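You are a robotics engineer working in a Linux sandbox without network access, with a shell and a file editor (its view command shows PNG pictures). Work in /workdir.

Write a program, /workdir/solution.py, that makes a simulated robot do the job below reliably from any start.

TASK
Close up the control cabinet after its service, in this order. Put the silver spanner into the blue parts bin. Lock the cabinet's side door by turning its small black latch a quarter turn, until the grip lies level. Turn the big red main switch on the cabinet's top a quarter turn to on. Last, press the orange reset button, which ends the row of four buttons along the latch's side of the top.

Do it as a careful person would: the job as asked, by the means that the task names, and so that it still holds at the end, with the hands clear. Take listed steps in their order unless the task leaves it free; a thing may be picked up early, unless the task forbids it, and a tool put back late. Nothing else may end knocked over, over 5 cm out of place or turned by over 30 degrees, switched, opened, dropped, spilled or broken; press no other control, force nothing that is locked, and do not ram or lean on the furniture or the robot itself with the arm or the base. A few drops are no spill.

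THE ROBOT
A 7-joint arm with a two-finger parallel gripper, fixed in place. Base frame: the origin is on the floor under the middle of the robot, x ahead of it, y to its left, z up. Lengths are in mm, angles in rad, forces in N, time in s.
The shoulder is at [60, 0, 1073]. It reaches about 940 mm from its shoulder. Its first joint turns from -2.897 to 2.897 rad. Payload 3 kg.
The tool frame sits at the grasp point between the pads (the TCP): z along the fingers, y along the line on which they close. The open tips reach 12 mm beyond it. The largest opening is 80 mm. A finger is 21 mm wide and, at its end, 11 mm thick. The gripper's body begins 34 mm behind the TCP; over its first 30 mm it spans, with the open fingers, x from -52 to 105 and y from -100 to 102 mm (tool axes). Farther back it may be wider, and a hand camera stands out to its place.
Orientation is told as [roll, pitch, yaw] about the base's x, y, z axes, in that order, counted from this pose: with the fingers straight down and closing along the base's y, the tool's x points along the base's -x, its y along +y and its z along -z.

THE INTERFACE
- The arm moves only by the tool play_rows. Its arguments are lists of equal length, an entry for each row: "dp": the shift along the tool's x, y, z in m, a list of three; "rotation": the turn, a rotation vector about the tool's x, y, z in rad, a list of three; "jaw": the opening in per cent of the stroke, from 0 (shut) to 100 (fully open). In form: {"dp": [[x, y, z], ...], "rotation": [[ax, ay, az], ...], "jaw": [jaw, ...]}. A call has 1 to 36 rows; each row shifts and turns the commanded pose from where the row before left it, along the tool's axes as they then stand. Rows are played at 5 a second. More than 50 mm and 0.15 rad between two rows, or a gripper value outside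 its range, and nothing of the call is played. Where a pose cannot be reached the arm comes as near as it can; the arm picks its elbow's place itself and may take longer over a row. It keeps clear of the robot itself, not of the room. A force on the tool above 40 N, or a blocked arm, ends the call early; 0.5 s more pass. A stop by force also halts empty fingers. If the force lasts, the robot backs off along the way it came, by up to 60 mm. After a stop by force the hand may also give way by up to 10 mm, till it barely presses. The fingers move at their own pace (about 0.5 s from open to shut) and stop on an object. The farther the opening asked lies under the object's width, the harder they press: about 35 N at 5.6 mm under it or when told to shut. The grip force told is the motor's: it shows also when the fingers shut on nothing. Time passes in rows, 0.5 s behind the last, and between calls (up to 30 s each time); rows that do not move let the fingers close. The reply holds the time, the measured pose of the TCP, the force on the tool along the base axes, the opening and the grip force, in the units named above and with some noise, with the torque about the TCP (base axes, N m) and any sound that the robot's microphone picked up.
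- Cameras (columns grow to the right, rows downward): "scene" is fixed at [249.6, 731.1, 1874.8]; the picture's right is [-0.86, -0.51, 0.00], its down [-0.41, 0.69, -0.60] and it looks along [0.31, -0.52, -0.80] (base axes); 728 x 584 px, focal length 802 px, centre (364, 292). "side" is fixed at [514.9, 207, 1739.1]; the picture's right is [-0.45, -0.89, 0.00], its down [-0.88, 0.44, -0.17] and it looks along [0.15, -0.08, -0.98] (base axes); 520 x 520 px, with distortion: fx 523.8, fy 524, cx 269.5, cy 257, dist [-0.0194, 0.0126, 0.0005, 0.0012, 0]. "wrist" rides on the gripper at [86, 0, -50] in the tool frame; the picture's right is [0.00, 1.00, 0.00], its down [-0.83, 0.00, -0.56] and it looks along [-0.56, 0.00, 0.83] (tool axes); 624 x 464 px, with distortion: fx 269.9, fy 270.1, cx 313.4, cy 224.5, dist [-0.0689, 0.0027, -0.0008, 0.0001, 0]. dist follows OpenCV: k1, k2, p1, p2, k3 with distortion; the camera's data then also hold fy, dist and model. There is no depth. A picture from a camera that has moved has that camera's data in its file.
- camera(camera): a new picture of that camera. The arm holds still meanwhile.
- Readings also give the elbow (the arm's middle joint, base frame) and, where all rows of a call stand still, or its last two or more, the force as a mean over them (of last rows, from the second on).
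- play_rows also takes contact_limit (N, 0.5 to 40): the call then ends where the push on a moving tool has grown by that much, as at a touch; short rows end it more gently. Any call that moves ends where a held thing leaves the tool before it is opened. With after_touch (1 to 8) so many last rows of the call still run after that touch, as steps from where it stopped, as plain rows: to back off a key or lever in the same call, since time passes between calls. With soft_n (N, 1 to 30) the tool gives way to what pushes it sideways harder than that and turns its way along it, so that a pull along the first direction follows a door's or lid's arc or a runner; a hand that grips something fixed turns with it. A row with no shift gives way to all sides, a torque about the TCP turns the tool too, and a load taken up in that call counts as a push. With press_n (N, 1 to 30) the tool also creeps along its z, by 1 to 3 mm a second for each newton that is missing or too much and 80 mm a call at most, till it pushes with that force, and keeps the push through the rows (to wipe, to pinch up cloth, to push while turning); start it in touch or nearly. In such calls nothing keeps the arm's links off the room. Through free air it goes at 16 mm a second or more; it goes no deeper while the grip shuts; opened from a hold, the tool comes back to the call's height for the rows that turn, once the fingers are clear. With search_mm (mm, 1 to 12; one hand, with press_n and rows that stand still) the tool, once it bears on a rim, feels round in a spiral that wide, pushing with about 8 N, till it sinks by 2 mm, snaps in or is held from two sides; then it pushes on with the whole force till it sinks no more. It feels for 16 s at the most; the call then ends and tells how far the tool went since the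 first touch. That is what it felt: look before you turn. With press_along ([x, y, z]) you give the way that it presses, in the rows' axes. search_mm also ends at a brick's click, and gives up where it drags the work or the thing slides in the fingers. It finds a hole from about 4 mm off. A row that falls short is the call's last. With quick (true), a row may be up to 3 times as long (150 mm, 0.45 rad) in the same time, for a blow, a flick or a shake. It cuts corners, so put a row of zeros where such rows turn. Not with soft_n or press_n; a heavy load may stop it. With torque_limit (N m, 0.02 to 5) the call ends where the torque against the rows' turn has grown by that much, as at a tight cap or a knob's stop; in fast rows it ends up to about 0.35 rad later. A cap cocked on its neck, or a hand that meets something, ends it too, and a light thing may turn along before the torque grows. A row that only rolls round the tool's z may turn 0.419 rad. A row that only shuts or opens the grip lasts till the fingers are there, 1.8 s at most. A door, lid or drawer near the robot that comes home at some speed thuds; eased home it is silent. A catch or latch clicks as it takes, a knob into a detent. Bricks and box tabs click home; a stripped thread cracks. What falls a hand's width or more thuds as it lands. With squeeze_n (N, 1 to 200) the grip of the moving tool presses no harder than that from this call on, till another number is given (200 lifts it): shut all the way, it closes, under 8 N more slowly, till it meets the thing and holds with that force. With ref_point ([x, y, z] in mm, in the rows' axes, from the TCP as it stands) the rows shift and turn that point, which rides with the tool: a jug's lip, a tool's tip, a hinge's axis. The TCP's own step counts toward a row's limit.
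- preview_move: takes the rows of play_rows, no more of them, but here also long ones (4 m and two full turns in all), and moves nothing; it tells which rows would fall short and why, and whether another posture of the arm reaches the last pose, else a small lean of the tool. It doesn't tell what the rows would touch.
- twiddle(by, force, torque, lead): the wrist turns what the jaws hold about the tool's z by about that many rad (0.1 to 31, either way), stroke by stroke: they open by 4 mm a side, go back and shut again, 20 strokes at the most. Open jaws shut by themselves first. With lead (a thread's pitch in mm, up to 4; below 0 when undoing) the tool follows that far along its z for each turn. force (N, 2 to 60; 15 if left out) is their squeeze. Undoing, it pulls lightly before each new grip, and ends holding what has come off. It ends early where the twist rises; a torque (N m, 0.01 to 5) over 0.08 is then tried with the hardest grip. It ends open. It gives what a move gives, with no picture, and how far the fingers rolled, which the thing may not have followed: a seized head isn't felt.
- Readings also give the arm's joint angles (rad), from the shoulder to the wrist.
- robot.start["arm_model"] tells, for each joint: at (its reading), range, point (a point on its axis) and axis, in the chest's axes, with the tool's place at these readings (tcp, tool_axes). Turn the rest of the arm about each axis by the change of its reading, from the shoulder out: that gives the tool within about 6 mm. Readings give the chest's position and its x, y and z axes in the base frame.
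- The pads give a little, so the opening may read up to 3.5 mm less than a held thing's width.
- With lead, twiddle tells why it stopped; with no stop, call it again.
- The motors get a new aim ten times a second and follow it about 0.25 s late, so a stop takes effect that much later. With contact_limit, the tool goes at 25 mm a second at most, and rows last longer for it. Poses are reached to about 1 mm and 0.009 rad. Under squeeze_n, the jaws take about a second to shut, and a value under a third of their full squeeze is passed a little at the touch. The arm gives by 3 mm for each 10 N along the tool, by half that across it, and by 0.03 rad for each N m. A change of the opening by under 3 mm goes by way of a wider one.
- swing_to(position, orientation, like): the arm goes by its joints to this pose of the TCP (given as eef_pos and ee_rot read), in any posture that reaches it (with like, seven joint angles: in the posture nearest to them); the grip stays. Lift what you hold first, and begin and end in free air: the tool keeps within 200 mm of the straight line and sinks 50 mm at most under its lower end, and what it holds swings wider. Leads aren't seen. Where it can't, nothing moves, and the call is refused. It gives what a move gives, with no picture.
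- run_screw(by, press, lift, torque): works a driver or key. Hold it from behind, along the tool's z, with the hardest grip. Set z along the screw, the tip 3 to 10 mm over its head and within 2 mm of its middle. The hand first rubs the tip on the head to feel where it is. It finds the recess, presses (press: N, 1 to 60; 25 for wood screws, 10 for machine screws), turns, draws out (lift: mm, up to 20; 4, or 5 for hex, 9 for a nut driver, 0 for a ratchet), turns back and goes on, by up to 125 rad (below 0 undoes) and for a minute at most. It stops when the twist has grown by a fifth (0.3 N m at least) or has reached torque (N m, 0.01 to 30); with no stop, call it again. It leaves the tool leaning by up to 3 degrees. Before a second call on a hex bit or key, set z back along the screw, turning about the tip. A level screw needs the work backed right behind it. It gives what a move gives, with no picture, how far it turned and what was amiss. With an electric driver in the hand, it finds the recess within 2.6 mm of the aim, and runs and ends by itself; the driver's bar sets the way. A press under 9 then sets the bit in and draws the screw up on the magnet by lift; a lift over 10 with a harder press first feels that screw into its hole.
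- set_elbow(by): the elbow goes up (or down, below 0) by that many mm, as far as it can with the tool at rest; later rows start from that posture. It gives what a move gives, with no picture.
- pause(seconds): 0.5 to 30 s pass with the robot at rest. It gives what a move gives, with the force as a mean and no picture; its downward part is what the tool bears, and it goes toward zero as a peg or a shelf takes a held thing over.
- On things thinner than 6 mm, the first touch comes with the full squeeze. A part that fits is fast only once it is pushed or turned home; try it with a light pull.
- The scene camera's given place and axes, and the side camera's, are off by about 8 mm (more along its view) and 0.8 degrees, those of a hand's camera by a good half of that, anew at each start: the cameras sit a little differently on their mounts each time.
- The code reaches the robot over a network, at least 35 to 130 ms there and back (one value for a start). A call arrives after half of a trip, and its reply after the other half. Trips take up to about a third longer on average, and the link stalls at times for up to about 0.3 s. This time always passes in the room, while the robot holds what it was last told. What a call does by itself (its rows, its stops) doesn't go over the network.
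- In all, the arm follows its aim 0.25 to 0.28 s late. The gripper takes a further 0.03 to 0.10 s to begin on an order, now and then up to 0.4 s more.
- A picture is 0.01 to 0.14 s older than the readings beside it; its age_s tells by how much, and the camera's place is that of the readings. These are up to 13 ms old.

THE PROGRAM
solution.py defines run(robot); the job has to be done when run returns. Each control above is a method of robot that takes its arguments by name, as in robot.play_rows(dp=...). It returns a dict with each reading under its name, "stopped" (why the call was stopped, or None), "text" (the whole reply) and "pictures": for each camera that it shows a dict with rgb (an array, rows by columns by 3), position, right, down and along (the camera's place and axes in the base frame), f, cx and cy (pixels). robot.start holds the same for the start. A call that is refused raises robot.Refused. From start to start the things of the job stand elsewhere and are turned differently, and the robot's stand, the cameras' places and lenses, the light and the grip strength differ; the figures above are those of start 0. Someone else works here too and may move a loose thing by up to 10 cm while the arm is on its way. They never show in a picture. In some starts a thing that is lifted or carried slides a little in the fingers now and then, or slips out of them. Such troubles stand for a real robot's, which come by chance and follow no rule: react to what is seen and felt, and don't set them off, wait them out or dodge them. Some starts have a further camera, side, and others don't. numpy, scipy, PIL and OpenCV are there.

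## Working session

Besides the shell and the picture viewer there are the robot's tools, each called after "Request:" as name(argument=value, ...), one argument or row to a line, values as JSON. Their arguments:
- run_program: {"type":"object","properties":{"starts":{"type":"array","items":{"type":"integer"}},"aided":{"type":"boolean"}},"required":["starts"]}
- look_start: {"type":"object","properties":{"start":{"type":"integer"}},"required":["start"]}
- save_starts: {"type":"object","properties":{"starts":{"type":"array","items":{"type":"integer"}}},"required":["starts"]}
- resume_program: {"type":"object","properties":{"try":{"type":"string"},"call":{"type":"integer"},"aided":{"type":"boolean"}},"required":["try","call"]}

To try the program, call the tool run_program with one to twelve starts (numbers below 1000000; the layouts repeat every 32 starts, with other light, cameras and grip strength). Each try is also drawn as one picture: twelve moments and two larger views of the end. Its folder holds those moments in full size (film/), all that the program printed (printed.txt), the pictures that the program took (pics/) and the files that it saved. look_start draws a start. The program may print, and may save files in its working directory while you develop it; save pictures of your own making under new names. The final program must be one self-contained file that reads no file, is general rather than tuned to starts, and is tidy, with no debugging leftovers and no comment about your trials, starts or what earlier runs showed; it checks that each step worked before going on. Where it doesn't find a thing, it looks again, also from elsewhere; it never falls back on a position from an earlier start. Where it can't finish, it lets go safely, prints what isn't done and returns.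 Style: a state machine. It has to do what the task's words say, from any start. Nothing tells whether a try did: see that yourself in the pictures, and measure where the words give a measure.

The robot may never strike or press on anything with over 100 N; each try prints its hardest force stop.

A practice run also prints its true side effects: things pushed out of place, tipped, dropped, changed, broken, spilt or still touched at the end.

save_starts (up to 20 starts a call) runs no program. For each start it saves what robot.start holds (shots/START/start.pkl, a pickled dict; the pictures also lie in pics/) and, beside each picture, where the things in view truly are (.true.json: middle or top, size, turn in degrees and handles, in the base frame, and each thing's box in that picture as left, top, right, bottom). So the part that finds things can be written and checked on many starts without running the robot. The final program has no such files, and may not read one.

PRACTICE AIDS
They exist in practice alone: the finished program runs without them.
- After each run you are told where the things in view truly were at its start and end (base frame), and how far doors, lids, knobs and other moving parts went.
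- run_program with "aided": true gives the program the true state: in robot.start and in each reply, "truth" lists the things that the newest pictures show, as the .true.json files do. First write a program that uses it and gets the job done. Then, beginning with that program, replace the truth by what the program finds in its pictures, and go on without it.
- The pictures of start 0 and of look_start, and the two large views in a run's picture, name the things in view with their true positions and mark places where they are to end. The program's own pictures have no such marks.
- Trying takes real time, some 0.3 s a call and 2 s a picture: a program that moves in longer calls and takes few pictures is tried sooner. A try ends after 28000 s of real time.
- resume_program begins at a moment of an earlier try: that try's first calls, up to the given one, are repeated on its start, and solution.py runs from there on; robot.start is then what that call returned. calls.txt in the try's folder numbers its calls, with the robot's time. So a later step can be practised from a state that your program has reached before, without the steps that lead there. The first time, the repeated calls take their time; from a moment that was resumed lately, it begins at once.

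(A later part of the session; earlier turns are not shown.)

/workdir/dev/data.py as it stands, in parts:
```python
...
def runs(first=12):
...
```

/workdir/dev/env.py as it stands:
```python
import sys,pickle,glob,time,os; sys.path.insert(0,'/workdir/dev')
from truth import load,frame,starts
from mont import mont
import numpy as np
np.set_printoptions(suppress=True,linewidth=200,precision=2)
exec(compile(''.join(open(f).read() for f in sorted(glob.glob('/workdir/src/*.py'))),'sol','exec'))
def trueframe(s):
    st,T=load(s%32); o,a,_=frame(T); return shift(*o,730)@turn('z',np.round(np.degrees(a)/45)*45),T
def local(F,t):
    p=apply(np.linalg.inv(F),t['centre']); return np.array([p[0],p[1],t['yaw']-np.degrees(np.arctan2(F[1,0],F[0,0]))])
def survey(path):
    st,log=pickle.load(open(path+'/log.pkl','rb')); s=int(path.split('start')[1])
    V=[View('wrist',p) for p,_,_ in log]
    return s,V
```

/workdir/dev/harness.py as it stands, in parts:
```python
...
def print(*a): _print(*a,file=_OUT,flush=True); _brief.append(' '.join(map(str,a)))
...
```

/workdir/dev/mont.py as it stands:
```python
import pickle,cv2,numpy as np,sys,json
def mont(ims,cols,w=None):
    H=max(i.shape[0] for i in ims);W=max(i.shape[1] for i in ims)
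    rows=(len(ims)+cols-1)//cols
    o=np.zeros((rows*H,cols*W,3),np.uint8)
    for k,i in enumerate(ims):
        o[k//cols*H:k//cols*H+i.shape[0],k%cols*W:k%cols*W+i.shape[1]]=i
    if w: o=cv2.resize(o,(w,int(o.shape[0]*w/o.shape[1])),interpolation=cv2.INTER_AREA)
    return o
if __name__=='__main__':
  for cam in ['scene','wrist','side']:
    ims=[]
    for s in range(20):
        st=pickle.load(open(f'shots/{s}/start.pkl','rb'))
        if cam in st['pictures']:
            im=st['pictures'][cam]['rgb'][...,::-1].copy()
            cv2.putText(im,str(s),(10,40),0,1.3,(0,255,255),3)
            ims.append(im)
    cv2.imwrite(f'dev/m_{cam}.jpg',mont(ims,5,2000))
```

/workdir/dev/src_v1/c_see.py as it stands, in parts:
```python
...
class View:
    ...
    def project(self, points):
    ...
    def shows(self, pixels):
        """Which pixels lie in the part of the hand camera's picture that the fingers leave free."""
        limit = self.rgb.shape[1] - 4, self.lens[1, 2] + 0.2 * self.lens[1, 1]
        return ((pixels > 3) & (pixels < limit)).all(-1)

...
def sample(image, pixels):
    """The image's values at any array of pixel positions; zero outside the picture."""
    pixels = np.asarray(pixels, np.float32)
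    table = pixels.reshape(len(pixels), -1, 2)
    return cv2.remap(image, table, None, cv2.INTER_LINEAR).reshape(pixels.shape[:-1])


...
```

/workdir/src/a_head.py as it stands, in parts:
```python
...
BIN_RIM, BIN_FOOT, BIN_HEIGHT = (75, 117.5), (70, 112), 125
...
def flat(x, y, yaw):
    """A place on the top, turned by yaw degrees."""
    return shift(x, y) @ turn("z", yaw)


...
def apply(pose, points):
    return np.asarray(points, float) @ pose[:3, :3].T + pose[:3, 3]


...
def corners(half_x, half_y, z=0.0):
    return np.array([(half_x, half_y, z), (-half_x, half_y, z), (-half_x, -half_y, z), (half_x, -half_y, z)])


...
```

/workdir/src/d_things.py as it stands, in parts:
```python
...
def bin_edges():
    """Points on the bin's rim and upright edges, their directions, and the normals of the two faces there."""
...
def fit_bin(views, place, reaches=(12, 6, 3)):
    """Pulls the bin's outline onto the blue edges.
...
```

```bash
cd /workdir && cat src/f_job.py
```

```text
# ---------------------------------------------------------------- the job

class State(Enum):
    FIND_CABINET = auto()
    CALIBRATE = auto()
    SURVEY = auto()
    CHOOSE = auto()
    DRAG = auto()
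    SLIDE_BIN = auto()
    GRASP = auto()
    STOW = auto()
    CHECK_BIN = auto()
    RETURN_BIN = auto()
    REACH_LATCH = auto()
    TURN_LATCH = auto()
    REACH_SWITCH = auto()
    TURN_SWITCH = auto()
    PRESS_RESET = auto()
    DONE = auto()


MOST_TRIES = {State.SURVEY: 14, State.CHOOSE: 14, State.DRAG: 6, State.GRASP: 8, State.STOW: 10, State.CHECK_BIN: 10}
STEPS = ["put the spanner into the bin", "lock the door", "turn the main switch on", "press the reset button"]

# Hand poses (x, y, z, yaw, lean) from which the camera sees the panel, and the free end of the top.
PANEL_VIEWS = [(0, 20, 250, 100, 0), (-30, 40, 215, 45, -20), (-70, 100, 230, -10, 5)]
SURVEY_VIEWS = [(-10, 110, 220, 60, 20), (-110, 290, 310, 25, 15), (-10, 230, 350, 85, 10)]


def at_door(point):
    """The TCP at that point, the fingers one over the other and the wrist leaning away from the robot's body."""
    pose = turn("z", -33) @ LATCH.face @ turn("z", 90)
    pose[:3, 3] = point
    return pose


def at_wing(angle):
    """The corner of the upper pad on the latch's upper wing, when that stands at this angle."""
    return at_door(apply(LATCH.face @ turn("z", angle), (16, -LATCH.half_width, 7))) @ shift(-10.5, LATCH_OPENING / 2, -12)


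LATCH_OPENING, DOOR_GAP = 48, shift(x=-28)
BEFORE_LATCH = shift(y=10) @ DOOR_GAP @ at_wing(-25)
PINCHING_LATCH = at_door(apply(LATCH.face, (0, 0, 4)))
OVER_SWITCH, SWITCH_OPENING = SWITCH.face @ shift(z=-50), 48


class Job:
    def __init__(self, robot):
        self.robot, self.arm = robot, Arm(robot)
        self.tries, self.steps_done = Counter(), 0
        self.mount = np.zeros(6)
        self.views = []
        self.bin = self.spanner = self.plan = None
        self.held = None
        self.bin_slid = np.zeros(3)
        self.failed_looks = 0

    def run(self):
        state = State.FIND_CABINET
        try:
            while state is not State.DONE:
                self.tries[state] += 1
                if self.tries[state] > MOST_TRIES.get(state, 4):
                    raise Unfinished(f"{state.name} keeps failing")
                print(state.name)
                state = getattr(self, state.name.lower())()
            print("The cabinet is closed up.")
        except (Unfinished, self.robot.Refused) as reason:
            print(f"Stopped: {reason}. Not done: {'; '.join(STEPS[self.steps_done:])}.")
            self.let_go()

    def let_go(self):
        """Lays a held spanner back where it was picked up, and lifts the hand clear."""
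        with contextlib.suppress(self.robot.Refused):
            if self.holding():
                self.travel(self.plan.pose)
                self.arm.move(shift(z=2) @ self.plan.pose, contact_limit=4)
            self.arm.grip(GRASP_OPENING)
            if self.tries[State.CALIBRATE] and self.arm.pose[2, 3] > 0:
                self.rise()

    # ---- moving and looking

    def holding(self):
        return self.held is not None and self.arm.opening > 6

    def rise(self, height=SAFE_HEIGHT):
        pose = self.arm.pose
        return pose[2, 3] > height - 5 or self.arm.move(raised(pose, height), step=25)

    def travel(self, goal):
        """Goes to a pose high over the top: by the joints when empty, along a level way when holding."""
        if self.holding():
            way = self.arm.carry(goal)
            way[:, 2, 3] = np.maximum(way[:, 2, 3], self.carry_heights(way))
            return self.arm.follow([pose for a, b in zip([self.arm.pose, *way], way) for pose in between(a, b, 25, 0.14)])
        joints = self.arm.posture(goal)
        return joints is not None and self.rise() and self.arm.swing(goal, joints)

    def carry_heights(self, poses):
        """For each pose, the TCP's height at which the held spanner and the hand pass over the bin."""
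        points = np.concatenate([apply(self.held, SPANNER_POINTS), HAND_POINTS])
        return BIN_HEIGHT + 30 - (poses[:, 2, :3] @ points.T).min(1)

    def toward_robot(self, point):
        way = (apply(np.linalg.inv(self.arm.frame), self.arm.model.shoulder) - point) * [1, 1, 0]
        return way / np.linalg.norm(way)

    def look(self):
        view = View(self.robot.camera(camera="wrist")["pictures"]["wrist"])
        view.place(self.arm.frame, self.mount)
        return view

    def look_from(self, pose, attempt=0):
        """A picture from that pose, or from as near to it as the arm gets; on later attempts from beside it."""
        pose = shift(30 * np.sin(2 * attempt), 30 * np.sin(4 * attempt), 15 * min(attempt, 2)) @ pose @ turn(
            "z", 15 * np.sin(2 * attempt))
        inward = self.toward_robot(pose[:3, 3])
        for pull in range(0, 400, 20):
            if self.arm.posture(shift(*inward * pull) @ pose) is not None:
                self.travel(shift(*inward * pull) @ pose)
                break
        return self.look()

    def unmoved(self, spanner=True):
        """Whether a new picture agrees with where the things were last seen, as far as it shows them."""
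        view = self.look()
        place, fit, count = fit_bin([view], self.bin, (6, 3))
        if count >= 12 and (fit < 0.35 or np.linalg.norm((place - self.bin)[:2]) > 12):
            return False
        if spanner:
            _, fit, share = find_spanner([view], self.bin, self.spanner)
            return share < 0.25 or fit > 0.4
        return True

    def come_down(self, pose, opening, spanner=True):
        """Brings the hand to just over the pose, and makes sure on the way that nothing has been moved."""
        self.arm.jaw = opening
        return (self.travel(raised(pose)) and self.unmoved(spanner)
                and self.arm.move(shift(z=60) @ pose, contact_limit=5) and self.unmoved(spanner)
                and self.arm.move(shift(z=7) @ pose, contact_limit=5))

    def touch(self, pose):
        """Creeps down onto the surface that the pose lies on. False if it is not felt at about that height."""
        self.arm.move(shift(z=-4) @ pose, step=1.2, contact_limit=3)
        return bool(self.arm.reading["stopped"]) and abs(self.arm.pose[2, 3] - pose[2, 3]) < 3.5

    # ---- states: finding things

    def find_cabinet(self):
        def pictures():
            if self.tries[State.FIND_CABINET] == 1:
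                yield from (picture for _, picture in sorted(self.robot.start["pictures"].items(), reverse=True))
            x, y, z = self.robot.start["eef_pos"]
            for change in (0, 40, -40, -80, 80):
                bearing = np.degrees(np.arctan2(y, x)) + change
                self.arm.frame = np.eye(4)
                pose = turn("z", bearing) @ hand_pose(480, 0, z, 0, 10 * self.tries[State.FIND_CABINET] - 5)
                if (joints := self.arm.posture(pose)) is not None and self.arm.swing(pose, joints):
                    for name in ("wrist", "scene"):
                        yield self.robot.camera(camera=name)["pictures"][name]

        for picture in pictures():
            if found := spot_cabinet(View(picture)):
                self.arm.frame = found[0]
                return State.CALIBRATE
        return State.FIND_CABINET

    def calibrate(self):
        for pose in PANEL_VIEWS:
            self.views.append(self.look_from(hand_pose(*pose), self.tries[State.CALIBRATE] - 1))
            if len(self.views) == 1:
                found = spot_cabinet(self.views[0])
                self.arm.frame = self.arm.frame @ found[0] if found else self.arm.frame
        result = calibrate(self.views, self.arm.frame)
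        if result is None:
            return State.CALIBRATE if any(map(spot_cabinet, self.views)) else State.FIND_CABINET
        self.arm.frame, self.mount = result
        self.views = self.views[-3:]
        return State.SURVEY

    def survey(self):
        poses = SURVEY_VIEWS if self.views else PANEL_VIEWS[::2] + SURVEY_VIEWS
        views = self.views + [self.look_from(hand_pose(*pose), self.failed_looks) for pose in poses]
        self.views = []
        self.bin = find_bin(views)
        if self.bin is not None:
            self.spanner, fit, share = find_spanner(views, self.bin)
            if fit > 0.5 and share > 0.45:
                self.failed_looks = 0
                return State.CHOOSE
        self.failed_looks += 1
        if self.failed_looks > 3:
            raise Unfinished("the bin is not to be seen" if self.bin is None else "the spanner is not to be seen")
        return State.SURVEY if self.bin is None else State.CHECK_BIN

    # ---- states: the spanner

    def choose(self):
        self.plan = plan_for(self.arm, self.bin, self.spanner)
        if self.plan is None:
            raise Unfinished("the hand cannot get at the spanner or the bin")
        return self.plan.action

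    def drag(self):
        pose, way = self.plan.pose, self.plan.shift
        dragged = self.come_down(pose, 0) and self.touch(pose) and self.arm.move(
            shift(*way) @ self.arm.pose, step=5, press_n=6, press_along=(-pose[2, :3]).tolist())
        self.rise()
        if dragged:
            view = self.look_from(hand_pose(*(self.spanner + way)[:2] - [10, 40], SAFE_HEIGHT, 65))
            self.spanner, fit, share = find_spanner([view], self.bin)
            if fit > 0.55 and share > 0.6:
                return State.CHOOSE
        return State.SURVEY

    def slide(self, plan):
        """Slides the bin by its rim."""
        pose = plan.pose
        if self.come_down(shift(z=25) @ pose, RELEASE_OPENING, spanner=False) and self.arm.move(pose, contact_limit=4):
            self.arm.grip(0, squeeze_n=15)
            if self.arm.opening > 1:
                before = self.arm.pose
                self.arm.move(shift(*plan.shift) @ before, step=8, contact_limit=10)
                slid = difference(before, self.arm.pose)[0] * [1, 1, 0]
                self.bin, self.bin_slid = self.bin + slid, self.bin_slid + slid
            self.arm.grip(RELEASE_OPENING)
        self.rise()

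    def slide_bin(self):
        self.slide(self.plan)
        return State.SURVEY

    def grasp(self):
        pose = self.plan.pose
        if self.come_down(pose, GRASP_OPENING) and self.touch(pose):
            self.arm.move(shift(z=0.8) @ self.arm.pose)
            self.arm.grip(0, squeeze_n=200)
            if 9 < self.arm.opening < 20:
                self.held = np.linalg.inv(self.arm.pose) @ flat(*self.spanner)
                return State.STOW
            self.arm.grip(GRASP_OPENING)
        self.rise()
        return State.SURVEY

    def stow(self):
        pose, _ = Planner(self.arm, self.bin, 10).release(self.held, self.arm.pose)
        if pose is None:
            pose, _ = Planner(self.arm, self.bin, 5).release(self.held, self.arm.pose)
        if pose is None:
            raise Unfinished("the bin is out of reach")
        arrived = self.travel(raised(pose, pose[2, 3] + 40)) and self.holding() and self.unmoved(spanner=False)
        if arrived:
            self.arm.move(pose, contact_limit=4)
        if not self.holding():
            self.held = None
            self.arm.grip(RELEASE_OPENING)
            return State.CHECK_BIN
        if arrived and self.arm.pose[2, 3] < pose[2, 3] + 15:
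            self.held = None
            self.arm.grip(RELEASE_OPENING)
            return State.CHECK_BIN
        place = find_bin([self.look_from(hand_pose(*pose), self.tries[State.STOW] - 1) for pose in SURVEY_VIEWS[1:]])
        self.bin = self.bin if place is None else place
        return State.STOW

    def check_bin(self):
        centre = self.bin * [1, 1, 0]
        inward = self.toward_robot(centre)
        facing = np.degrees(np.arctan2(inward[1], inward[0]))
        view = self.look_from(hand_pose(*(centre + 70 * inward)[:2], 270, facing - 25, -25), self.failed_looks)
        place, fit, _ = fit_bin([view], self.bin)
        if fit > 0.5 and spanner_in_bin(view, place):
            self.bin, self.steps_done = place, 1
            return State.RETURN_BIN
        return State.SURVEY

    def return_bin(self):
        if np.linalg.norm(self.bin_slid) < 15:
            return State.REACH_LATCH
        plan = Planner(self.arm, self.bin, 8).rim_grip(-self.bin_slid)
        if plan is None:
            raise Unfinished("the bin cannot be slid back to its place")
        self.slide(plan)
        return State.CHECK_BIN

    # ---- states: the controls

    def reach_latch(self):
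        arm = self.arm
        arm.jaw = LATCH_OPENING
        top = raised(BEFORE_LATCH, 240)
        if self.travel(hand_pose(-100, 0, 300, 20)) and arm.swing(top, arm.model.beside(arm.frame @ top)):
            if arm.move(BEFORE_LATCH):
                return State.TURN_LATCH
            arm.move(top)
        return State.REACH_LATCH

    def turn_latch(self):
        """Unless the grip is seen to lie level, walks its upper wing round with one finger and pinches it level."""
        arm = self.arm
        angle = read_grip(self.look(), LATCH)
        if angle is not None and abs(angle - 90) < 5:
            self.steps_done = 2
            arm.move(raised(BEFORE_LATCH, 240))
            return State.REACH_SWITCH
        arc = [at_wing(angle) for angle in range(-25, 71, 5)]
        if (arm.move(DOOR_GAP @ arc[0]) and arm.move(arc[0], contact_limit=6) and arm.follow(arc[1:], contact_limit=10)
                and arm.move(PINCHING_LATCH, contact_limit=6)):
            arm.grip(0, squeeze_n=15)
            arm.grip(LATCH_OPENING)
        arm.move(DOOR_GAP @ arm.pose)
        arm.move(BEFORE_LATCH)
        return State.TURN_LATCH

    def reach_switch(self):
        self.arm.jaw = SWITCH_OPENING
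        arrived = self.travel(raised(OVER_SWITCH, 280)) and self.arm.move(OVER_SWITCH)
        return State.TURN_SWITCH if arrived else State.REACH_SWITCH

    def turn_switch(self):
        """Unless the handle is seen to stand at on, grips it and turns it there."""
        arm = self.arm
        angle = read_grip(self.look(), SWITCH)
        if angle is not None and abs(angle - 90) < 8:
            self.steps_done = 3
            return State.PRESS_RESET
        start, holding = turn("z", 0 if angle is None or angle < 8 else angle), SWITCH.face @ shift(z=8)
        if arm.move(OVER_SWITCH @ start) and arm.move(holding @ start, contact_limit=6):
            arm.grip(0, squeeze_n=200)
            if 9 < arm.opening < 20:
                arm.move(holding @ turn("z", 91), angle=0.07, torque_limit=1.2)
            arm.grip(SWITCH_OPENING)
        arm.move(raised(arm.pose, OVER_SWITCH[2, 3]))
        return State.TURN_SWITCH

    def press_reset(self):
        arm, clicks = self.arm, self.arm.clicks
        touching = shift(z=tip_height(0)) @ hand_pose(*RESET_BUTTON, 20)
        arm.jaw = 0
        if (self.travel(raised(touching)) and arm.move(shift(z=35) @ touching)
                and arm.move(shift(z=5) @ touching, contact_limit=4)):
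            arm.move(shift(z=-8) @ touching, step=0.8, contact_limit=8)
        self.rise()
        if arm.clicks == clicks:
            return State.PRESS_RESET
        self.steps_done = 4
        return State.DONE


def run(robot):
    Job(robot).run()
```

```bash
cd /workdir && cat dev/harness.py dev/mk.sh dev/tr.sh dev/data.py dev/pics.py; ls runs; ls dev
```

```text
# ======== development harness
import pickle as _pk, sys as _sys
_LOG=[]; _LAST={}; _OUT=open('trace.txt','w'); _print=print; _brief=[]
def print(*a): _print(*a,file=_OUT,flush=True); _brief.append(' '.join(map(str,a)))
def _t(*a): _print('     ',*a,file=_OUT,flush=True)
np.set_printoptions(suppress=True,linewidth=200,precision=2)
class _Robot:
    def __init__(s,r): s.r=r; s.start=r.start; s.Refused=r.Refused; s.job=None
    def __getattr__(s,name):
        def call(**kw):
            try: r=getattr(s.r,name)(**kw)
            except s.r.Refused as e: _t('REFUSED',name,e); _brief.append('REFUSED'); raise
            J=s.job
            if name=='camera':
                T={t['name']:t for t in r.get('truth',[])}; F=J.arm.frame; out=[]
                for n in('spanner','parts bin'):
                    if n in T: out.append((n,np.append(apply(np.linalg.inv(F),T[n]['centre']),[T[n]['yaw']-np.degrees(np.arctan2(F[1,0],F[0,0])),T[n]['tilt']]).round()))
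                for n in('spanner','parts bin'):
                    if n in T:
                        c=np.array(T[n]['centre']); k=_LAST.get(n,c); _LAST[n]=c
                        if np.linalg.norm(c-k)>6 and (n!='spanner' or J.held is None): out.append(f' MOVED {n} {(c-k).round()}'); _brief.append(f'[{n[-3:]}{np.linalg.norm(c-k):.0f}]')
                _LOG.append(dict(state=[b for b in _brief if b.isupper() and b not in('SHORT','THUD','REFUSED')][-1],caller=_sys._getframe(2).f_code.co_name,pic=r['pictures'][kw['camera']],truth=T,frame=F,mount=J.mount,bin=J.bin,spanner=J.spanner,pose=J.arm.pose,held=J.held))
                _t('pic',len(_LOG)-1,*out)
            elif name=='preview_move': _t('preview',r.get('would fall short'))
            else:
                p=np.linalg.inv(J.arm.frame)@measured_pose(r); T={t['name']:t for t in r.get('truth',[])}; ex=''
                if J.held is not None and 'spanner' in T:
                    c=apply(np.linalg.inv(measured_pose(r)),T['spanner']['centre']); ex=f"inhand {c.round()} vs {apply(J.held,[0,0,4]).round()} tilt {T['spanner']['tilt']} vs {np.degrees(np.arccos(np.clip((p@J.held)[2,2],-1,1))):.0f}"
                for n in('spanner','parts bin'):
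                    if n in T:
                        c=np.array(T[n]['centre']); k=_LAST.get(n,c); _LAST[n]=c
                        if np.linalg.norm(c-k)>6 and (n!='spanner' or J.held is None): ex+=f' MOVED {n} {(c-k).round()}'; _brief.append(f'[{n[-3:]}{np.linalg.norm(c-k):.0f}]')
                skip=('mean f','time_s','eef_pos','ee_rot','ft_','opening','grip_force','joint','elbow','chest')
                _t(name[:5],len(kw.get('dp',[])),{k:v for k,v in kw.items() if k in('contact_limit','press_n','torque_limit','squeeze_n')} or '',p[:3,3].round(1),'F',r['ft_force'],'T',round(float(np.linalg.norm(r['ft_torque'])),2),'open',r['opening'],*(['G',r['grip_force']] if r['grip_force']>3 else []),'q',np.round(r['joint angles'],1),'t',r['time_s'],[l[:130] for l in r['text'].split('\n') if not l.startswith(skip)] or '',ex)
                if 'thud' in r['text']: _brief.append('THUD')
                if 'out of reach' in r['text']: _brief.append('SHORT')
            return r
        return call
def _spy(name,fmt=lambda r:r):
    f=globals()[name]
    def g(*a,**k):
        r=f(*a,**k)
        if _sys._getframe(1).f_code.co_name!='<genexpr>': _t(name,fmt(r))
        return r
    globals()[name]=g
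for _n in('find_bin','fit_bin','find_spanner','spanner_in_bin','read_grip'): _spy(_n)
_spy('plan_for',lambda p:p and (p.action.name,p.pose[:3,3],p.pose[:3,2],p.shift))
def run(robot):
    r=_Robot(robot); r.job=Job(r)
    try: r.job.run()
    finally:
        _pk.dump(_LOG,open('log.pkl','wb')); _print(' '.join(_brief).replace('FIND_CABINET CALIBRATE SURVEY CHOOSE','..').replace('RETURN_BIN REACH_LATCH TURN_LATCH TURN_LATCH REACH_SWITCH TURN_SWITCH TURN_SWITCH PRESS_RESET The cabinet is closed up.','..ok'))
cd /workdir; if [ "$1" = final ]; then cat src/*.py > solution.py; else cat src/*.py dev/harness.py > solution.py; fi; python -m py_compile solution.py
# compact trace: tr.sh run_folder [from] [to]
sed -e "s/array(//g; s/np.float64(//g; s/np.float32(//g; s/np.int64(//g; s/)//g; s/('spanner', /sp/; s/('parts bin', /bin/; s/'contact_limit'/cl/; s/the force on the tool changed.*//; s/  */ /g; s/\([0-9]\.[0-9][0-9]\)[0-9]*/\1/g" $1/trace.txt | cut -c1-190 | sed -n "${2:-1},${3:-\$}p"
from env import *
def runs(first=12):
    for d in sorted(glob.glob('/workdir/runs/*')):
        if int(os.path.basename(d)[:3])>=first and os.path.exists(d+'/log.pkl'):
            L=pickle.load(open(d+'/log.pkl','rb'))
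            if len(L)<6 or not isinstance(L[0],dict) or not L[5]['truth']: continue
            F,M=L[-1]['frame'],L[-1]['mount']
            for e in L:
                e['view']=v=View(e['pic']); v.place(F,M); e['F']=F
                for n,k in(('spanner','tsp'),('parts bin','tbin')):
                    e[k]=local(F,e['truth'][n]) if n in e['truth'] else None
                e['spz']=apply(np.linalg.inv(F),e['truth']['spanner']['centre'])[2] if 'spanner' in e['truth'] else None
            yield os.path.basename(d),L
def surveys(L):
    g=[]
    for i,e in enumerate(L):
        if e['caller'] in('look_from',) and e['state'] in('SURVEY','CALIBRATE') or e['state'].startswith('['): pass
    i=0; out=[L[:6]]; i=6
    while i<len(L):
        if L[i]['state']=='SURVEY' and i+5<=len(L): out.append(L[i:i+5]); i+=5
        else: i+=1
    return out
from env import *
L=pickle.load(open(sys.argv[1]+'/log.pkl','rb')); ims=[]
for k in map(int,sys.argv[2:]):
    e=L[k]; v=View(e['pic']); v.place(e['frame'],e['mount']); im=v.rgb.copy()
    if e['bin'] is not None:
        for p in v.project(apply(flat(*e['bin']),list(bin_edges())[0])): cv2.circle(im,tuple(p.astype(int).tolist()),1,(255,255,0),-1)
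    if e['spanner'] is not None:
        o=spanner_outline()[0][::2]; o=np.column_stack([o.real,o.imag,0*o.real+4])
        for p in v.project(apply(flat(*e['spanner']) if e['held'] is None else e['pose']@e['held'],o)): cv2.circle(im,tuple(p.astype(int).tolist()),0,(255,0,0),-1)
    cv2.putText(im,f"{k} {e['state']}",(5,20),0,.6,(255,0,255),2); ims.append(im)
cv2.imwrite('dev/v.jpg',mont(ims,2 if len(ims)<5 else 3,None if len(ims)<5 else 1560)[...,::-1])
003_start9
004_start9
005_start9
006_start16
007_start9
008_start9
009_start28
010_start0
010_start15
011_start12
011_start14
011_start17
011_start28
011_start4
011_start5
011_start6
011_start8
012_start0
012_start15
013_start12
013_start15
013_start24
013_start28
013_start3
013_start9
014_start11
014_start21
015_start21
015_start53
b1.py
b2.py
ba0.py
ba1.py
ba2.py
c1.py
data.py
e1.py
e2.py
e3.py
e4.py
e5.py
e6.py
env.py
g1.py
g2.py
g3.py
harness.py
k1.py
k2.py
k3.py
k4.py
kin0.py
l1.py
l2.py
lib0.py
m_scene.jpg
m_side.jpg
m_wrist.jpg
mk.sh
mont.py
pics.py
src_v1
surv.pkl
t.py
t_coarse.py
t_plan.py
tr.sh
truth.py
v.jpg
v2.jpg
vis0.py
x9.pkl
x_grasp.py
```

```bash
cd /workdir && cat dev/env.py && cat > dev/u1.py <<'E'
from data import *
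rng=np.random.default_rng(0)
def support(view, place, near=0):
    points, tangents, face_a, face_b = bin_edges()
    pose=flat(*place); eye=apply(np.linalg.inv(pose), view.pose[:3, 3])
    sight = eye - points
    outline = ((sight * face_a).sum(1) * (sight * face_b).sum(1) < 0) & view.shows(view.project(apply(pose, points))) & (np.linalg.norm(sight,axis=1)>near)
    inner,outer=(sample(view.blue,view.project(apply(pose,points+d*(face_a+face_b)))) for d in(-6,6))
    return ((inner>0.2)&(outer<0.2))[outline].mean() if outline.any() else np.nan, outline.sum()
def silhouette(view, place):
    # share of blue pixels outside grown silhouette, share of shrunk silhouette that is not blue
    out=[]
    for g in (8,-8):
        ends=apply(flat(*place),np.concatenate([corners(BIN_RIM[0]+g,BIN_RIM[1]+g,BIN_HEIGHT+g),corners(BIN_FOOT[0]+g,BIN_FOOT[1]+g,max(-g,0))]))
        body=np.linspace(ends[:,None],ends[None],12).reshape(-1,3)
        ahead=body[(body-view.pose[:3,3])@view.pose[:3,2]>15]; m=np.zeros(view.grey.shape,np.float32)
        if len(ahead): cv2.fillConvexPoly(m,cv2.convexHull(view.project(ahead).astype(np.int32)),1)
        out.append(m>0)
    px=np.stack(np.meshgrid(np.arange(m.shape[1]),np.arange(m.shape[0])),-1); ok=view.shows(px)
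    b=view.blue>0.2
    return (b&ok&~out[0]).sum(),(~b&ok&out[1]).sum(),(ok&out[1]).sum()
for name,L in runs():
    for i,e in enumerate(L):
        if e['caller']!='unmoved' or e['bin'] is None: continue
        v=e['view']; p,f,c=fit_bin([v],e['bin'],(6,3))
        sh=[]
        for k in range(3):
            a=rng.uniform(0,6.28); sh.append(support(v,e['bin']+[50*np.cos(a),50*np.sin(a),0])[0])
        print(name,i,e['state'],'held' if e['held'] is not None else '    ',f'fit {f:.2f} n {c} d {np.linalg.norm((p-e["bin"])[:2]):.0f}','sup %.2f %d'%support(v,e['bin']),np.round(sh,2),silhouette(v,e['bin']))
E
cd dev && OMP_NUM_THREADS=1 python u1.py | sed 's/np.int64//g'
```

```text
import sys,pickle,glob,time,os; sys.path.insert(0,'/workdir/dev')
from truth import load,frame,starts
from mont import mont
import numpy as np
np.set_printoptions(suppress=True,linewidth=200,precision=2)
exec(compile(''.join(open(f).read() for f in sorted(glob.glob('/workdir/src/*.py'))),'sol','exec'))
def trueframe(s):
    st,T=load(s%32); o,a,_=frame(T); return shift(*o,730)@turn('z',np.round(np.degrees(a)/45)*45),T
def local(F,t):
    p=apply(np.linalg.inv(F),t['centre']); return np.array([p[0],p[1],t['yaw']-np.degrees(np.arctan2(F[1,0],F[0,0]))])
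def survey(path):
    st,log=pickle.load(open(path+'/log.pkl','rb')); s=int(path.split('start')[1])
    V=[View('wrist',p) for p,_,_ in log]
    return s,V
012_start0 6 DRAG      fit 0.95 n 20 d 2 sup 0.50 20 [0.08 0.   0.06] ((23316), (0), (12407))
012_start0 7 DRAG      fit 0.00 n 0 d 0 sup nan 0 [nan nan nan] ((26540), (0), (0))
012_start0 13 DRAG      fit 1.00 n 14 d 1 sup 1.00 14 [0.2  0.77 0.  ] ((9231), (0), (6750))
012_start0 14 DRAG      fit 0.00 n 0 d 0 sup nan 0 [nan nan nan] ((6660), (0), (0))
012_start0 16 DRAG      fit 0.00 n 0 d 0 sup nan 0 [0.  nan 0.5] ((4476), (0), (4337))
012_start0 17 DRAG      fit 0.00 n 0 d 0 sup nan 0 [nan nan  0.] ((4853), (0), (0))
012_start0 19 GRASP      fit 0.92 n 13 d 1 sup 1.00 12 [0.   0.44 0.25] ((6620), (2146), (45634))
012_start0 20 GRASP      fit 0.00 n 0 d 0 sup nan 0 [nan nan nan] ((28591), (0), (13410))
012_start0 21 STOW held fit 0.94 n 31 d 1 sup 1.00 30 [0.   0.04 0.48] ((24320), (330), (16739))
012_start15 6 GRASP      fit 0.71 n 17 d 5 sup 0.75 16 [0.   0.25 0.4 ] ((13197), (714), (14290))
012_start15 7 GRASP      fit 0.00 n 0 d 0 sup nan 0 [nan nan nan] ((13587), (0), (0))
012_start15 13 GRASP      fit 0.71 n 21 d 7 sup 1.00 22 [0. 0. 0.] ((10442), (0), (16795))
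012_start15 14 GRASP      fit 0.08 n 1 d 0 sup 1.00 1 [nan nan nan] ((16605), (0), (44))
012_start15 15 STOW held fit 0.88 n 33 d 1 sup 0.73 33 [0.   0.   0.04] ((29705), (2153), (16179))
013_start12 6 DRAG      fit 0.95 n 22 d 8 sup 1.00 22 [0.26 0.   0.  ] ((2390), (0), (10079))
013_start12 7 DRAG      fit 0.00 n 0 d 0 sup nan 0 [nan nan 0.2] ((9120), (0), (0))
013_start12 9 GRASP      fit 0.75 n 60 d 1 sup 0.86 59 [0.23 0.21 0.18] ((2049), (2945), (44752))
013_start12 10 GRASP      fit 0.83 n 10 d 3 sup 1.00 11 [0. 0. 0.] ((5013), (0), (50815))
013_start12 11 STOW held fit 1.00 n 36 d 1 sup 1.00 37 [0.   0.56 0.  ] ((0), (10262), (55261))
013_start15 6 GRASP      fit 0.71 n 14 d 10 sup 0.92 12 [0.81 0.   0.  ] ((11488), (108), (8872))
013_start15 7 GRASP      fit 0.00 n 0 d 0 sup nan 0 [nan nan nan] ((9710), (0), (0))
013_start15 8 STOW held fit 0.97 n 29 d 2 sup 1.00 28 [0. 0. 0.] ((29568), (2264), (14573))
013_start24 16 GRASP      fit 1.00 n 16 d 1 sup 1.00 7 [1. 0. 0.] ((4998), (0), (9381))
013_start24 17 GRASP      fit 0.00 n 0 d 0 sup nan 0 [nan  0. nan] ((7501), (0), (0))
013_start24 18 STOW held fit 0.26 n 27 d 3 sup 0.46 26 [0.3  0.22 0.06] ((1551), (2013), (15752))
013_start24 21 STOW held fit 0.85 n 27 d 0 sup 0.59 27 [0.04 0.11 0.  ] ((21188), (1862), (16179))
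013_start28 6 DRAG      fit 1.00 n 21 d 1 sup 1.00 21 [0.  0.  0.1] ((10394), (0), (8455))
013_start28 7 DRAG      fit 0.00 n 0 d 0 sup nan 0 [nan nan  1.] ((8616), (0), (0))
013_start28 9 GRASP      fit 0.90 n 61 d 0 sup 0.72 61 [0.03 0.25 0.28] ((6882), (4256), (40463))
013_start28 10 GRASP      fit 0.65 n 17 d 23 sup 1.00 15 [nan  0.  0.] ((3623), (0), (49088))
013_start28 16 GRASP      fit 0.87 n 61 d 0 sup 0.70 61 [0.14 0.25 0.09] ((6241), (4276), (40600))
013_start28 17 GRASP      fit 0.62 n 16 d 22 sup 1.00 15 [nan nan nan] ((3468), (0), (49172))
013_start28 23 GRASP      fit 0.83 n 63 d 0 sup 0.71 63 [0.2  0.1  0.13] ((6567), (4428), (40367))
013_start28 24 GRASP      fit 0.80 n 15 d 17 sup 1.00 14 [0.   0.11 0.  ] ((3713), (0), (49310))
013_start28 30 GRASP      fit 0.90 n 61 d 0 sup 0.70 61 [0.25 0.12 0.13] ((6674), (4283), (40405))
013_start28 31 GRASP      fit 0.56 n 16 d 21 sup 1.00 15 [ 1.  0. nan] ((3621), (0), (48732))
013_start28 37 GRASP      fit 0.87 n 63 d 0 sup 0.71 63 [0.24 0.27 0.  ] ((6387), (4489), (40479))
013_start28 38 GRASP      fit 0.75 n 16 d 23 sup 1.00 15 [nan  0. nan] ((3515), (0), (49838))
013_start28 44 GRASP      fit 0.87 n 61 d 1 sup 0.70 61 [0.11 0.06 0.23] ((6001), (4306), (40657))
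013_start28 45 GRASP      fit 0.71 n 17 d 26 sup 1.00 15 [nan  0. nan] ((3373), (0), (49733))
013_start28 51 GRASP      fit 0.83 n 63 d 0 sup 0.71 63 [0.   0.03 0.12] ((6548), (4404), (40388))
013_start28 52 GRASP      fit 0.56 n 16 d 24 sup 1.00 15 [1.   0.64 0.18] ((3750), (0), (48332))
013_start28 58 GRASP      fit 0.84 n 63 d 0 sup 0.71 63 [0.11 0.42 0.13] ((6235), (4413), (40485))
013_start28 59 GRASP      fit 0.87 n 15 d 14 sup 1.00 13 [0.17 0.25 1.  ] ((3596), (0), (50623))
013_start3 6 GRASP      fit 0.94 n 16 d 1 sup 1.00 15 [0.52 0.   0.8 ] ((5347), (0), (15757))
013_start3 7 [ner63]      fit 0.00 n 0 d 0 sup nan 0 [nan  0. nan] ((12612), (0), (0))
013_start3 13 GRASP      fit 0.95 n 20 d 1 sup 1.00 19 [0.   0.   0.04] ((6363), (70), (37460))
013_start3 14 GRASP      fit 0.00 n 0 d 0 sup nan 0 [ 1. nan nan] ((24932), (0), (5594))
013_start3 21 GRASP      fit 0.00 n 0 d 0 sup nan 0 [nan nan nan] ((2430), (0), (0))
013_start3 22 GRASP      fit 0.00 n 0 d 0 sup nan 0 [nan nan nan] ((0), (0), (0))
013_start3 29 GRASP      fit 0.00 n 0 d 0 sup nan 0 [nan nan nan] ((2198), (0), (0))
013_start3 30 GRASP      fit 0.00 n 0 d 0 sup nan 0 [nan nan nan] ((0), (0), (0))
013_start3 37 GRASP      fit 1.00 n 19 d 5 sup 0.84 19 [0.  0.  0.5] ((15867), (368), (19546))
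013_start3 38 GRASP      fit 0.00 n 0 d 0 sup nan 0 [nan nan nan] ((14935), (0), (0))
013_start3 39 STOW held fit 0.65 n 34 d 4 sup 0.61 36 [0.04 0.04 0.  ] ((1613), (24966), (51962))
013_start9 6 SLIDE_BIN      fit 0.91 n 32 d 2 sup 1.00 31 [0.07 0.06 0.  ] ((37), (3691), (65033))
013_start9 7 SLIDE_BIN      fit 0.96 n 24 d 2 sup 1.00 24 [0.   1.   0.11] ((48), (2058), (71700))
013_start9 13 GRASP      fit 0.50 n 8 d 1 sup 1.00 8 [0.   0.   0.12] ((5180), (239), (45117))
013_start9 14 GRASP      fit 0.00 n 0 d 0 sup nan 0 [nan nan  0.] ((29046), (0), (7314))
013_start9 15 STOW held fit 0.83 n 29 d 1 sup 0.72 29 [0.16 0.08 0.19] ((18371), (8559), (18102))
013_start9 17 RETURN_BIN      fit 0.97 n 32 d 1 sup 1.00 31 [0.   0.06 0.1 ] ((0), (7109), (65122))
013_start9 18 RETURN_BIN      fit 0.92 n 25 d 2 sup 1.00 24 [0.   0.   0.07] ((0), (5607), (71726))
```

```bash
cd /workdir && grep -n "REACH_LATCH" runs/014_start21/trace.txt | head -2; n=$(grep -n "REACH_LATCH" runs/014_start21/trace.txt | head -1 | cut -d: -f1); sh dev/tr.sh runs/014_start21 $n | cut -c1-150
```

```text
194:REACH_LATCH
REACH_LATCH
 swing 0 [-100.1 0. 299.8] F [-0.3, 1.3, -0.3] T 0.04 open 29.8 q [ 0.5 0.1 -0.1 2.1 0. 1. 0. ] t 198.7 
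 play_ 2 [-100.1 0.1 299.8] F [0.6, 0.6, 0.0] T 0.02 open 0.0 G 24.1 q [ 0.5 0.1 -0.1 2.1 0. 1. 0. ] t 199.9 
 swing 0 [-202.9 8.6 240.3] F [0.1, 0.2, -0.9] T 0.01 open 0.0 G 24.6 q [ 0.8 0.1 0.1 2.5 -1.6 1.5 1.2] t 202.8 
 play_ 2 [-202.7 8.4 240.3] F [-0.2, -0.5, 0.6] T 0.03 open 0.0 G 23.8 q [ 0.8 0.1 0.1 2.5 -1.6 1.5 1.2] t 203.7 
 play_ 11 [-203.6 8. -103.7] F [-0.6, -0.3, -0.5] T 0.05 open 0.0 G 24.4 q [ 0.9 1.2 0. 2. -1.6 1.5 1.7] t 206.5 
TURN_LATCH
 pic 42 sp[ -4., 187., 4., 42., 1.] bin[-51., 438., 62., 12., 0.]
 read_grip 0.0
 play_ 2 [-203.4 -1.7 -104.1] F [-0.4, -0.4, -0.2] T 0.03 open 0.0 G 24.4 q [ 0.9 1.2 0. 2. -1.6 1.5 1.7] t 207.8 
 play_ 2 {cl: 6} [-175.7 -1. -104.2] F [0.6, 0.3, -1.0] T 0.05 open 0.0 G 24.0 q [ 0.9 1.2 0. 1.9 -1.7 1.5 1.7] t 209.7 
 play_ 30 {cl: 8} [-175.2 -30.6 -105.8] F [-1.3, 0.5, 2.9] T 0.06 open 0.0 G 24.0 q [ 0.9 1.2 -0. 2. -1.7 1.4 1.7] t 215.8 ["stopped in row 28: 
 play_ 2 [-175.2 -31.8 -98.5] F [-0.1, -1.0, -0.7] T 0.04 open 0.0 G 24.2 q [ 0.9 1.2 -0. 2. -1.7 1.4 1.7] t 216.8 
 play_ 2 [-203.6 -30.9 -97.5] F [0.6, -0.6, -1.3] T 0.04 open 0.0 G 24.5 q [ 0.9 1.1 0. 2. -1.7 1.5 1.8] t 217.7 
 play_ 3 [-202.2 7.5 -104.2] F [-0.1, -0.1, 0.8] T 0.03 open 0.0 G 24.4 q [ 0.9 1.2 0. 2. -1.6 1.5 1.7] t 218.9 
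TURN_LATCH
 pic 43 sp[ -4., 187., 4., 42., 1.] bin[-51., 438., 62., 12., 0.]
 read_grip 69.0
 play_ 2 [-202. -2.4 -103.8] F [-0.5, -0.2, -0.6] T 0.01 open 0.0 G 24.0 q [ 0.9 1.2 0. 2. -1.6 1.5 1.7] t 220.1 
 play_ 2 {cl: 6} [-174.2 -1.8 -104.6] F [0.2, 0.0, 0.5] T 0.02 open 0.0 G 24.1 q [ 0.9 1.2 -0. 1.9 -1.7 1.5 1.7] t 222.0 
 play_ 30 {cl: 8} [-175.6 -31.2 -105.9] F [-0.7, 0.4, 3.2] T 0.03 open 0.0 G 24.0 q [ 0.9 1.2 -0. 2. -1.7 1.4 1.7] t 228.0 ["stopped in row 27: 
 play_ 2 [-175. -31.7 -98.2] F [-0.5, -0.5, 0.3] T 0.03 open 0.0 G 24.4 q [ 0.9 1.2 -0. 2. -1.7 1.4 1.7] t 228.9 
 play_ 2 [-203.1 -32.4 -98. ] F [0.8, -0.6, -0.1] T 0.04 open 0.0 G 24.1 q [ 0.9 1.1 -0. 2. -1.7 1.5 1.8] t 229.9 
 play_ 3 [-202. 8.2 -105.1] F [0.4, -0.7, -0.1] T 0.04 open 0.0 G 24.2 q [ 0.9 1.2 0. 1.9 -1.6 1.5 1.7] t 231.0 
TURN_LATCH
 pic 44 sp[ -4., 187., 4., 42., 1.] bin[-51., 438., 62., 12., 0.]
 read_grip 70.0
 play_ 2 [-201.9 -2. -104.6] F [-0.2, 0.2, 0.3] T 0.01 open 0.0 G 24.0 q [ 0.9 1.2 0. 2. -1.6 1.5 1.7] t 232.2 
 play_ 2 {cl: 6} [-174. -1.1 -103.8] F [-0.6, -0.1, 0.8] T 0.04 open 0.0 G 23.8 q [ 0.9 1.2 -0. 1.9 -1.7 1.5 1.7] t 234.0 
 play_ 30 {cl: 8} [-174.7 -30.8 -105.5] F [-0.7, 0.9, 2.3] T 0.08 open 0.0 G 23.9 q [ 0.9 1.2 -0. 2. -1.7 1.4 1.7] t 239.9 ["stopped in row 27: 
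 play_ 2 [-174.6 -32. -98.3] F [-0.5, 0.0, 1.0] T 0.01 open 0.0 G 23.1 q [ 0.9 1.2 -0. 2. -1.7 1.4 1.7] t 240.8 
 play_ 2 [-203.7 -31.2 -97. ] F [0.2, 0.9, 0.0] T 0.03 open 0.0 G 24.6 q [ 0.9 1.1 -0. 2. -1.6 1.5 1.8] t 241.8 
 play_ 3 [-203.6 7.5 -104.5] F [0.0, 0.3, -0.2] T 0.05 open 0.0 G 24.1 q [ 0.9 1.2 0. 2. -1.6 1.5 1.7] t 242.9 
TURN_LATCH
 pic 45 sp[ -4., 187., 4., 42., 1.] bin[-51., 438., 62., 12., 0.]
 read_grip 71.0
 play_ 2 [-202.7 -2.6 -104.4] F [0.2, -0.9, 0.3] T 0.03 open 0.0 G 23.9 q [ 0.9 1.2 0. 2. -1.6 1.5 1.7] t 244.2 
 play_ 2 {cl: 6} [-175.5 -2.3 -104.9] F [-0.3, -0.3, 0.2] T 0.01 open 0.0 G 23.9 q [ 0.9 1.2 -0. 1.9 -1.6 1.5 1.7] t 246.0 
 play_ 30 {cl: 8} [-174.8 -31.2 -105.6] F [-1.5, 0.2, 2.2] T 0.07 open 0.0 G 24.3 q [ 0.9 1.2 -0. 2. -1.7 1.4 1.7] t 251.7 ["stopped in row 26: 
 play_ 2 [-174.9 -31.8 -97.7] F [-0.4, -0.2, 0.5] T 0.01 open 0.0 G 24.4 q [ 0.9 1.2 -0. 2. -1.7 1.4 1.7] t 252.7 
 play_ 2 [-202.7 -31.5 -97.3] F [-0.3, -0.3, -0.2] T 0.07 open 0.0 G 24.4 q [ 0.9 1.1 -0. 2. -1.6 1.5 1.8] t 253.6 
 play_ 3 [-203.4 8.9 -103.6] F [-0.3, 0.1, 0.2] T 0.04 open 0.0 G 24.4 q [ 0.9 1.2 0. 1.9 -1.6 1.5 1.7] t 254.8 
Stopped: TURN_LATCH keeps failing. Not done: put the spanner into the bin; lock the door; turn the main switch on; press the reset button.
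 play_ 2 [-203.4 8.9 -103.6] F [0.1, -0.1, 0.0] T 0.02 open 30.1 q [ 0.9 1.2 0. 1.9 -1.6 1.5 1.7] t 255.9 
```

```bash
cd /workdir && n=$(grep -n "REACH_LATCH" runs/015_start21/trace.txt | head -1 | cut -d: -f1); sh dev/tr.sh runs/015_start21 $n | cut -c1-150
```

```text
REACH_LATCH
 swing 0 [-99.7 -0.5 300.2] F [0.0, 0.3, 0.4] T 0.03 open 30.0 q [ 0.4 0. -0. 2.1 0. 1. 0.1] t 204.9 
 play_ 2 [-99.7 -0.4 300.2] F [-0.8, -0.6, -0.3] T 0.02 open 47.7 q [ 0.4 0. -0. 2.1 0. 1. 0.1] t 206.1 
 swing 0 [-203.4 11. 240.2] F [0.2, 0.2, 0.8] T 0.01 open 47.7 q [ 0.9 0.2 0.1 2.5 -1.6 1.6 1.2] t 209.0 
 play_ 2 [-203.3 10.6 240.4] F [0.0, -0.2, -0.3] T 0.05 open 47.7 q [ 0.9 0.2 0.1 2.5 -1.6 1.6 1.2] t 209.9 
 play_ 12 [-203.6 10.5 -141.4] F [-0.5, -0.1, 0.3] T 0.06 open 47.7 q [ 0.9 1.4 0. 1.8 -1.6 1.6 1.6] t 212.9 
TURN_LATCH
 pic 41 sp[-21., 182., 4., 37., 1.] bin[-52., 438., 62., 12., 0.]
 read_grip 0.0
 play_ 2 [-203.5 0.4 -141.2] F [-0.1, -1.0, -0.7] T 0.04 open 47.7 q [ 0.9 1.3 0. 1.8 -1.6 1.6 1.6] t 214.2 
 play_ 2 {cl: 6} [-175.6 0. -141.6] F [0.6, -0.6, -1.2] T 0.04 open 47.7 q [ 0.9 1.4 -0. 1.8 -1.7 1.6 1.6] t 216.0 
 play_ 20 {cl: 10} [-175.2 -22.7 -142.2] F [0.1, 3.0, 2.6] T 0.13 open 48.2 q [ 0.9 1.4 -0. 1.8 -1.7 1.5 1.6] t 220.6 
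 play_ 2 {cl: 6} [-174.1 -26.8 -129.9] F [-0.4, -0.6, 0.2] T 0.01 open 47.9 q [ 0.9 1.3 -0. 1.9 -1.7 1.6 1.6] t 221.9 
 play_ 2 {'squeeze_n': 15} [-174.2 -26.3 -130. ] F [0.5, -0.1, 0.2] T 0.09 open 10.1 G 13.7 q [ 0.9 1.3 -0. 1.9 -1.7 1.6 1.6] t 224.4 
 play_ 2 {'squeeze_n': 15} [-174.2 -26.4 -130. ] F [0.5, -0.3, -0.3] T 0.02 open 10.1 G 13.7 q [ 0.9 1.3 -0. 1.9 -1.7 1.6 1.6] t 225.4 
 play_ 2 [-174.2 -26.3 -130. ] F [-0.5, -0.5, 0.3] T 0.02 open 47.9 q [ 0.9 1.3 -0. 1.9 -1.7 1.6 1.6] t 226.6 
 play_ 2 [-201.7 -26.6 -130.4] F [-0.6, -0.1, 0.0] T 0.04 open 47.9 q [ 0.9 1.3 0. 1.9 -1.7 1.6 1.6] t 227.5 
 play_ 3 [-203.4 9.9 -142.5] F [-0.7, -0.1, -0.7] T 0.03 open 47.9 q [ 0.9 1.4 0. 1.8 -1.6 1.6 1.6] t 228.7 
TURN_LATCH
 pic 42 sp[-21., 182., 4., 37., 1.] bin[-52., 438., 62., 12., 0.]
 read_grip 90.0
 play_ 12 [-203.2 10.4 240.1] F [0.3, 0.3, -0.4] T 0.02 open 47.9 q [ 0.9 0.2 0.1 2.5 -1.6 1.6 1.1] t 231.9 
REACH_SWITCH
 swing 0 [ 0.2 -0.1 279.1] F [0.1, -0.7, -0.7] T 0.02 open 47.9 q [ 0.3 0.3 0. 1.8 -0. 1. -2. ] t 236.9 
 play_ 2 [ 0.2 0.1 280. ] F [0.3, -0.2, 0.7] T 0.04 open 47.9 q [ 0.3 0.3 0. 1.8 -0. 1. -2. ] t 237.9 
 play_ 7 [ 0.7 -0.6 97.1] F [0.0, 1.0, 0.0] T 0.07 open 47.9 q [ 0.3 0.6 0. 1.8 -0. 0.7 -2. ] t 239.8 
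TURN_SWITCH
 pic 43 sp[-21., 182., 4., 37., 1.] bin[-52., 438., 62., 12., 0.]
 read_grip 0.0
 play_ 2 [ 0.7 -0.6 97.3] F [0.3, 0.1, 0.6] T 0.03 open 47.9 q [ 0.3 0.6 0. 1.8 -0. 0.7 -2. ] t 241.1 
 play_ 3 {cl: 6} [ 0.5 -0.1 39.6] F [0.0, -0.4, -0.9] T 0.03 open 47.9 q [ 0.3 0.7 -0. 1.8 0. 0.6 -2. ] t 244.1 
 play_ 2 {'squeeze_n': 200} [ 0.5 -0.1 40.9] F [-1.6, -0.2, 2.3] T 0.2 open 13.0 G 31.0 q [ 0.3 0.7 -0. 1.8 0. 0.6 -2. ] t 245.3 
 play_ 2 {'squeeze_n': 200} [ 0.5 -0.1 40.9] F [-0.3, -0.3, 2.7] T 0.07 open 13.0 G 31.0 q [ 0.3 0.7 -0. 1.8 0. 0.6 -2. ] t 246.2 
 play_ 24 {'torque_limit': 1.2} [-0.2 -0.1 40.8] F [-0.7, -0.3, 4.1] T 0.56 open 13.0 G 31.1 q [ 0.6 0.8 -0.3 1.8 0.3 0.6 -0.7] t 251.6 ['heard: click
 play_ 2 [ 0. -0.1 40. ] F [-0.8, 0.1, -0.3] T 0.05 open 48.3 q [ 0.6 0.8 -0.3 1.8 0.4 0.6 -0.7] t 252.7 
 play_ 3 [-1. -0.8 99.1] F [0.2, -0.8, -0.5] T 0.04 open 48.3 q [ 0.7 0.7 -0.4 1.8 0.3 0.7 -0.6] t 253.9 
TURN_SWITCH
 pic 44 sp[-21., 182., 4., 37., 1.] bin[-52., 438., 62., 12., 0.]
 read_grip 90.0
PRESS_RESET
 play_ 6 [ 0.4 -0.1 215.8] F [-0.6, 0.5, -0.2] T 0.03 open 0.0 G 24.5 q [ 0.7 0.5 -0.4 1.8 0.2 0.9 -0.6] t 255.9 
 swing 0 [-95.4 -36.2 215.2] F [-0.2, 0.2, 0.3] T 0.03 open 0.0 G 24.2 q [ 0.4 0.1 -0. 2.2 0. 0.8 -0. ] t 257.4 
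 play_ 2 [-95.2 -36.2 215.1] F [-1.2, -0.4, -0.2] T 0.01 open 0.0 G 23.4 q [ 0.4 0.2 -0. 2.2 0. 0.8 -0. ] t 258.4 
 play_ 6 [-94.5 -35.4 63. ] F [0.3, 0.5, -0.3] T 0.05 open 0.0 G 25.0 q [ 0.3 0.5 -0. 2.2 0. 0.4 -0. ] t 260.1 
 play_ 2 {cl: 4} [-93.9 -35.2 32.5] F [0.3, -0.4, -0.2] T 0.01 open 0.0 G 24.8 q [ 0.3 0.6 -0. 2.2 0. 0.4 -0. ] t 262.1 
 play_ 18 {cl: 8} [-95.4 -36.1 26.1] F [-1.6, 0.0, 2.9] T 0.03 open 0.0 G 24.7 q [ 0.3 0.6 -0. 2.2 0. 0.4 -0. ] t 265.7 ['heard: click', "stopped in r
 play_ 9 [-95.1 -35.9 213.6] F [0.2, 0.5, 1.3] T 0.04 open 0.0 G 24.6 q [ 0.3 0.2 -0. 2.2 0. 0.8 -0. ] t 268.1 
The cabinet is closed up.
```

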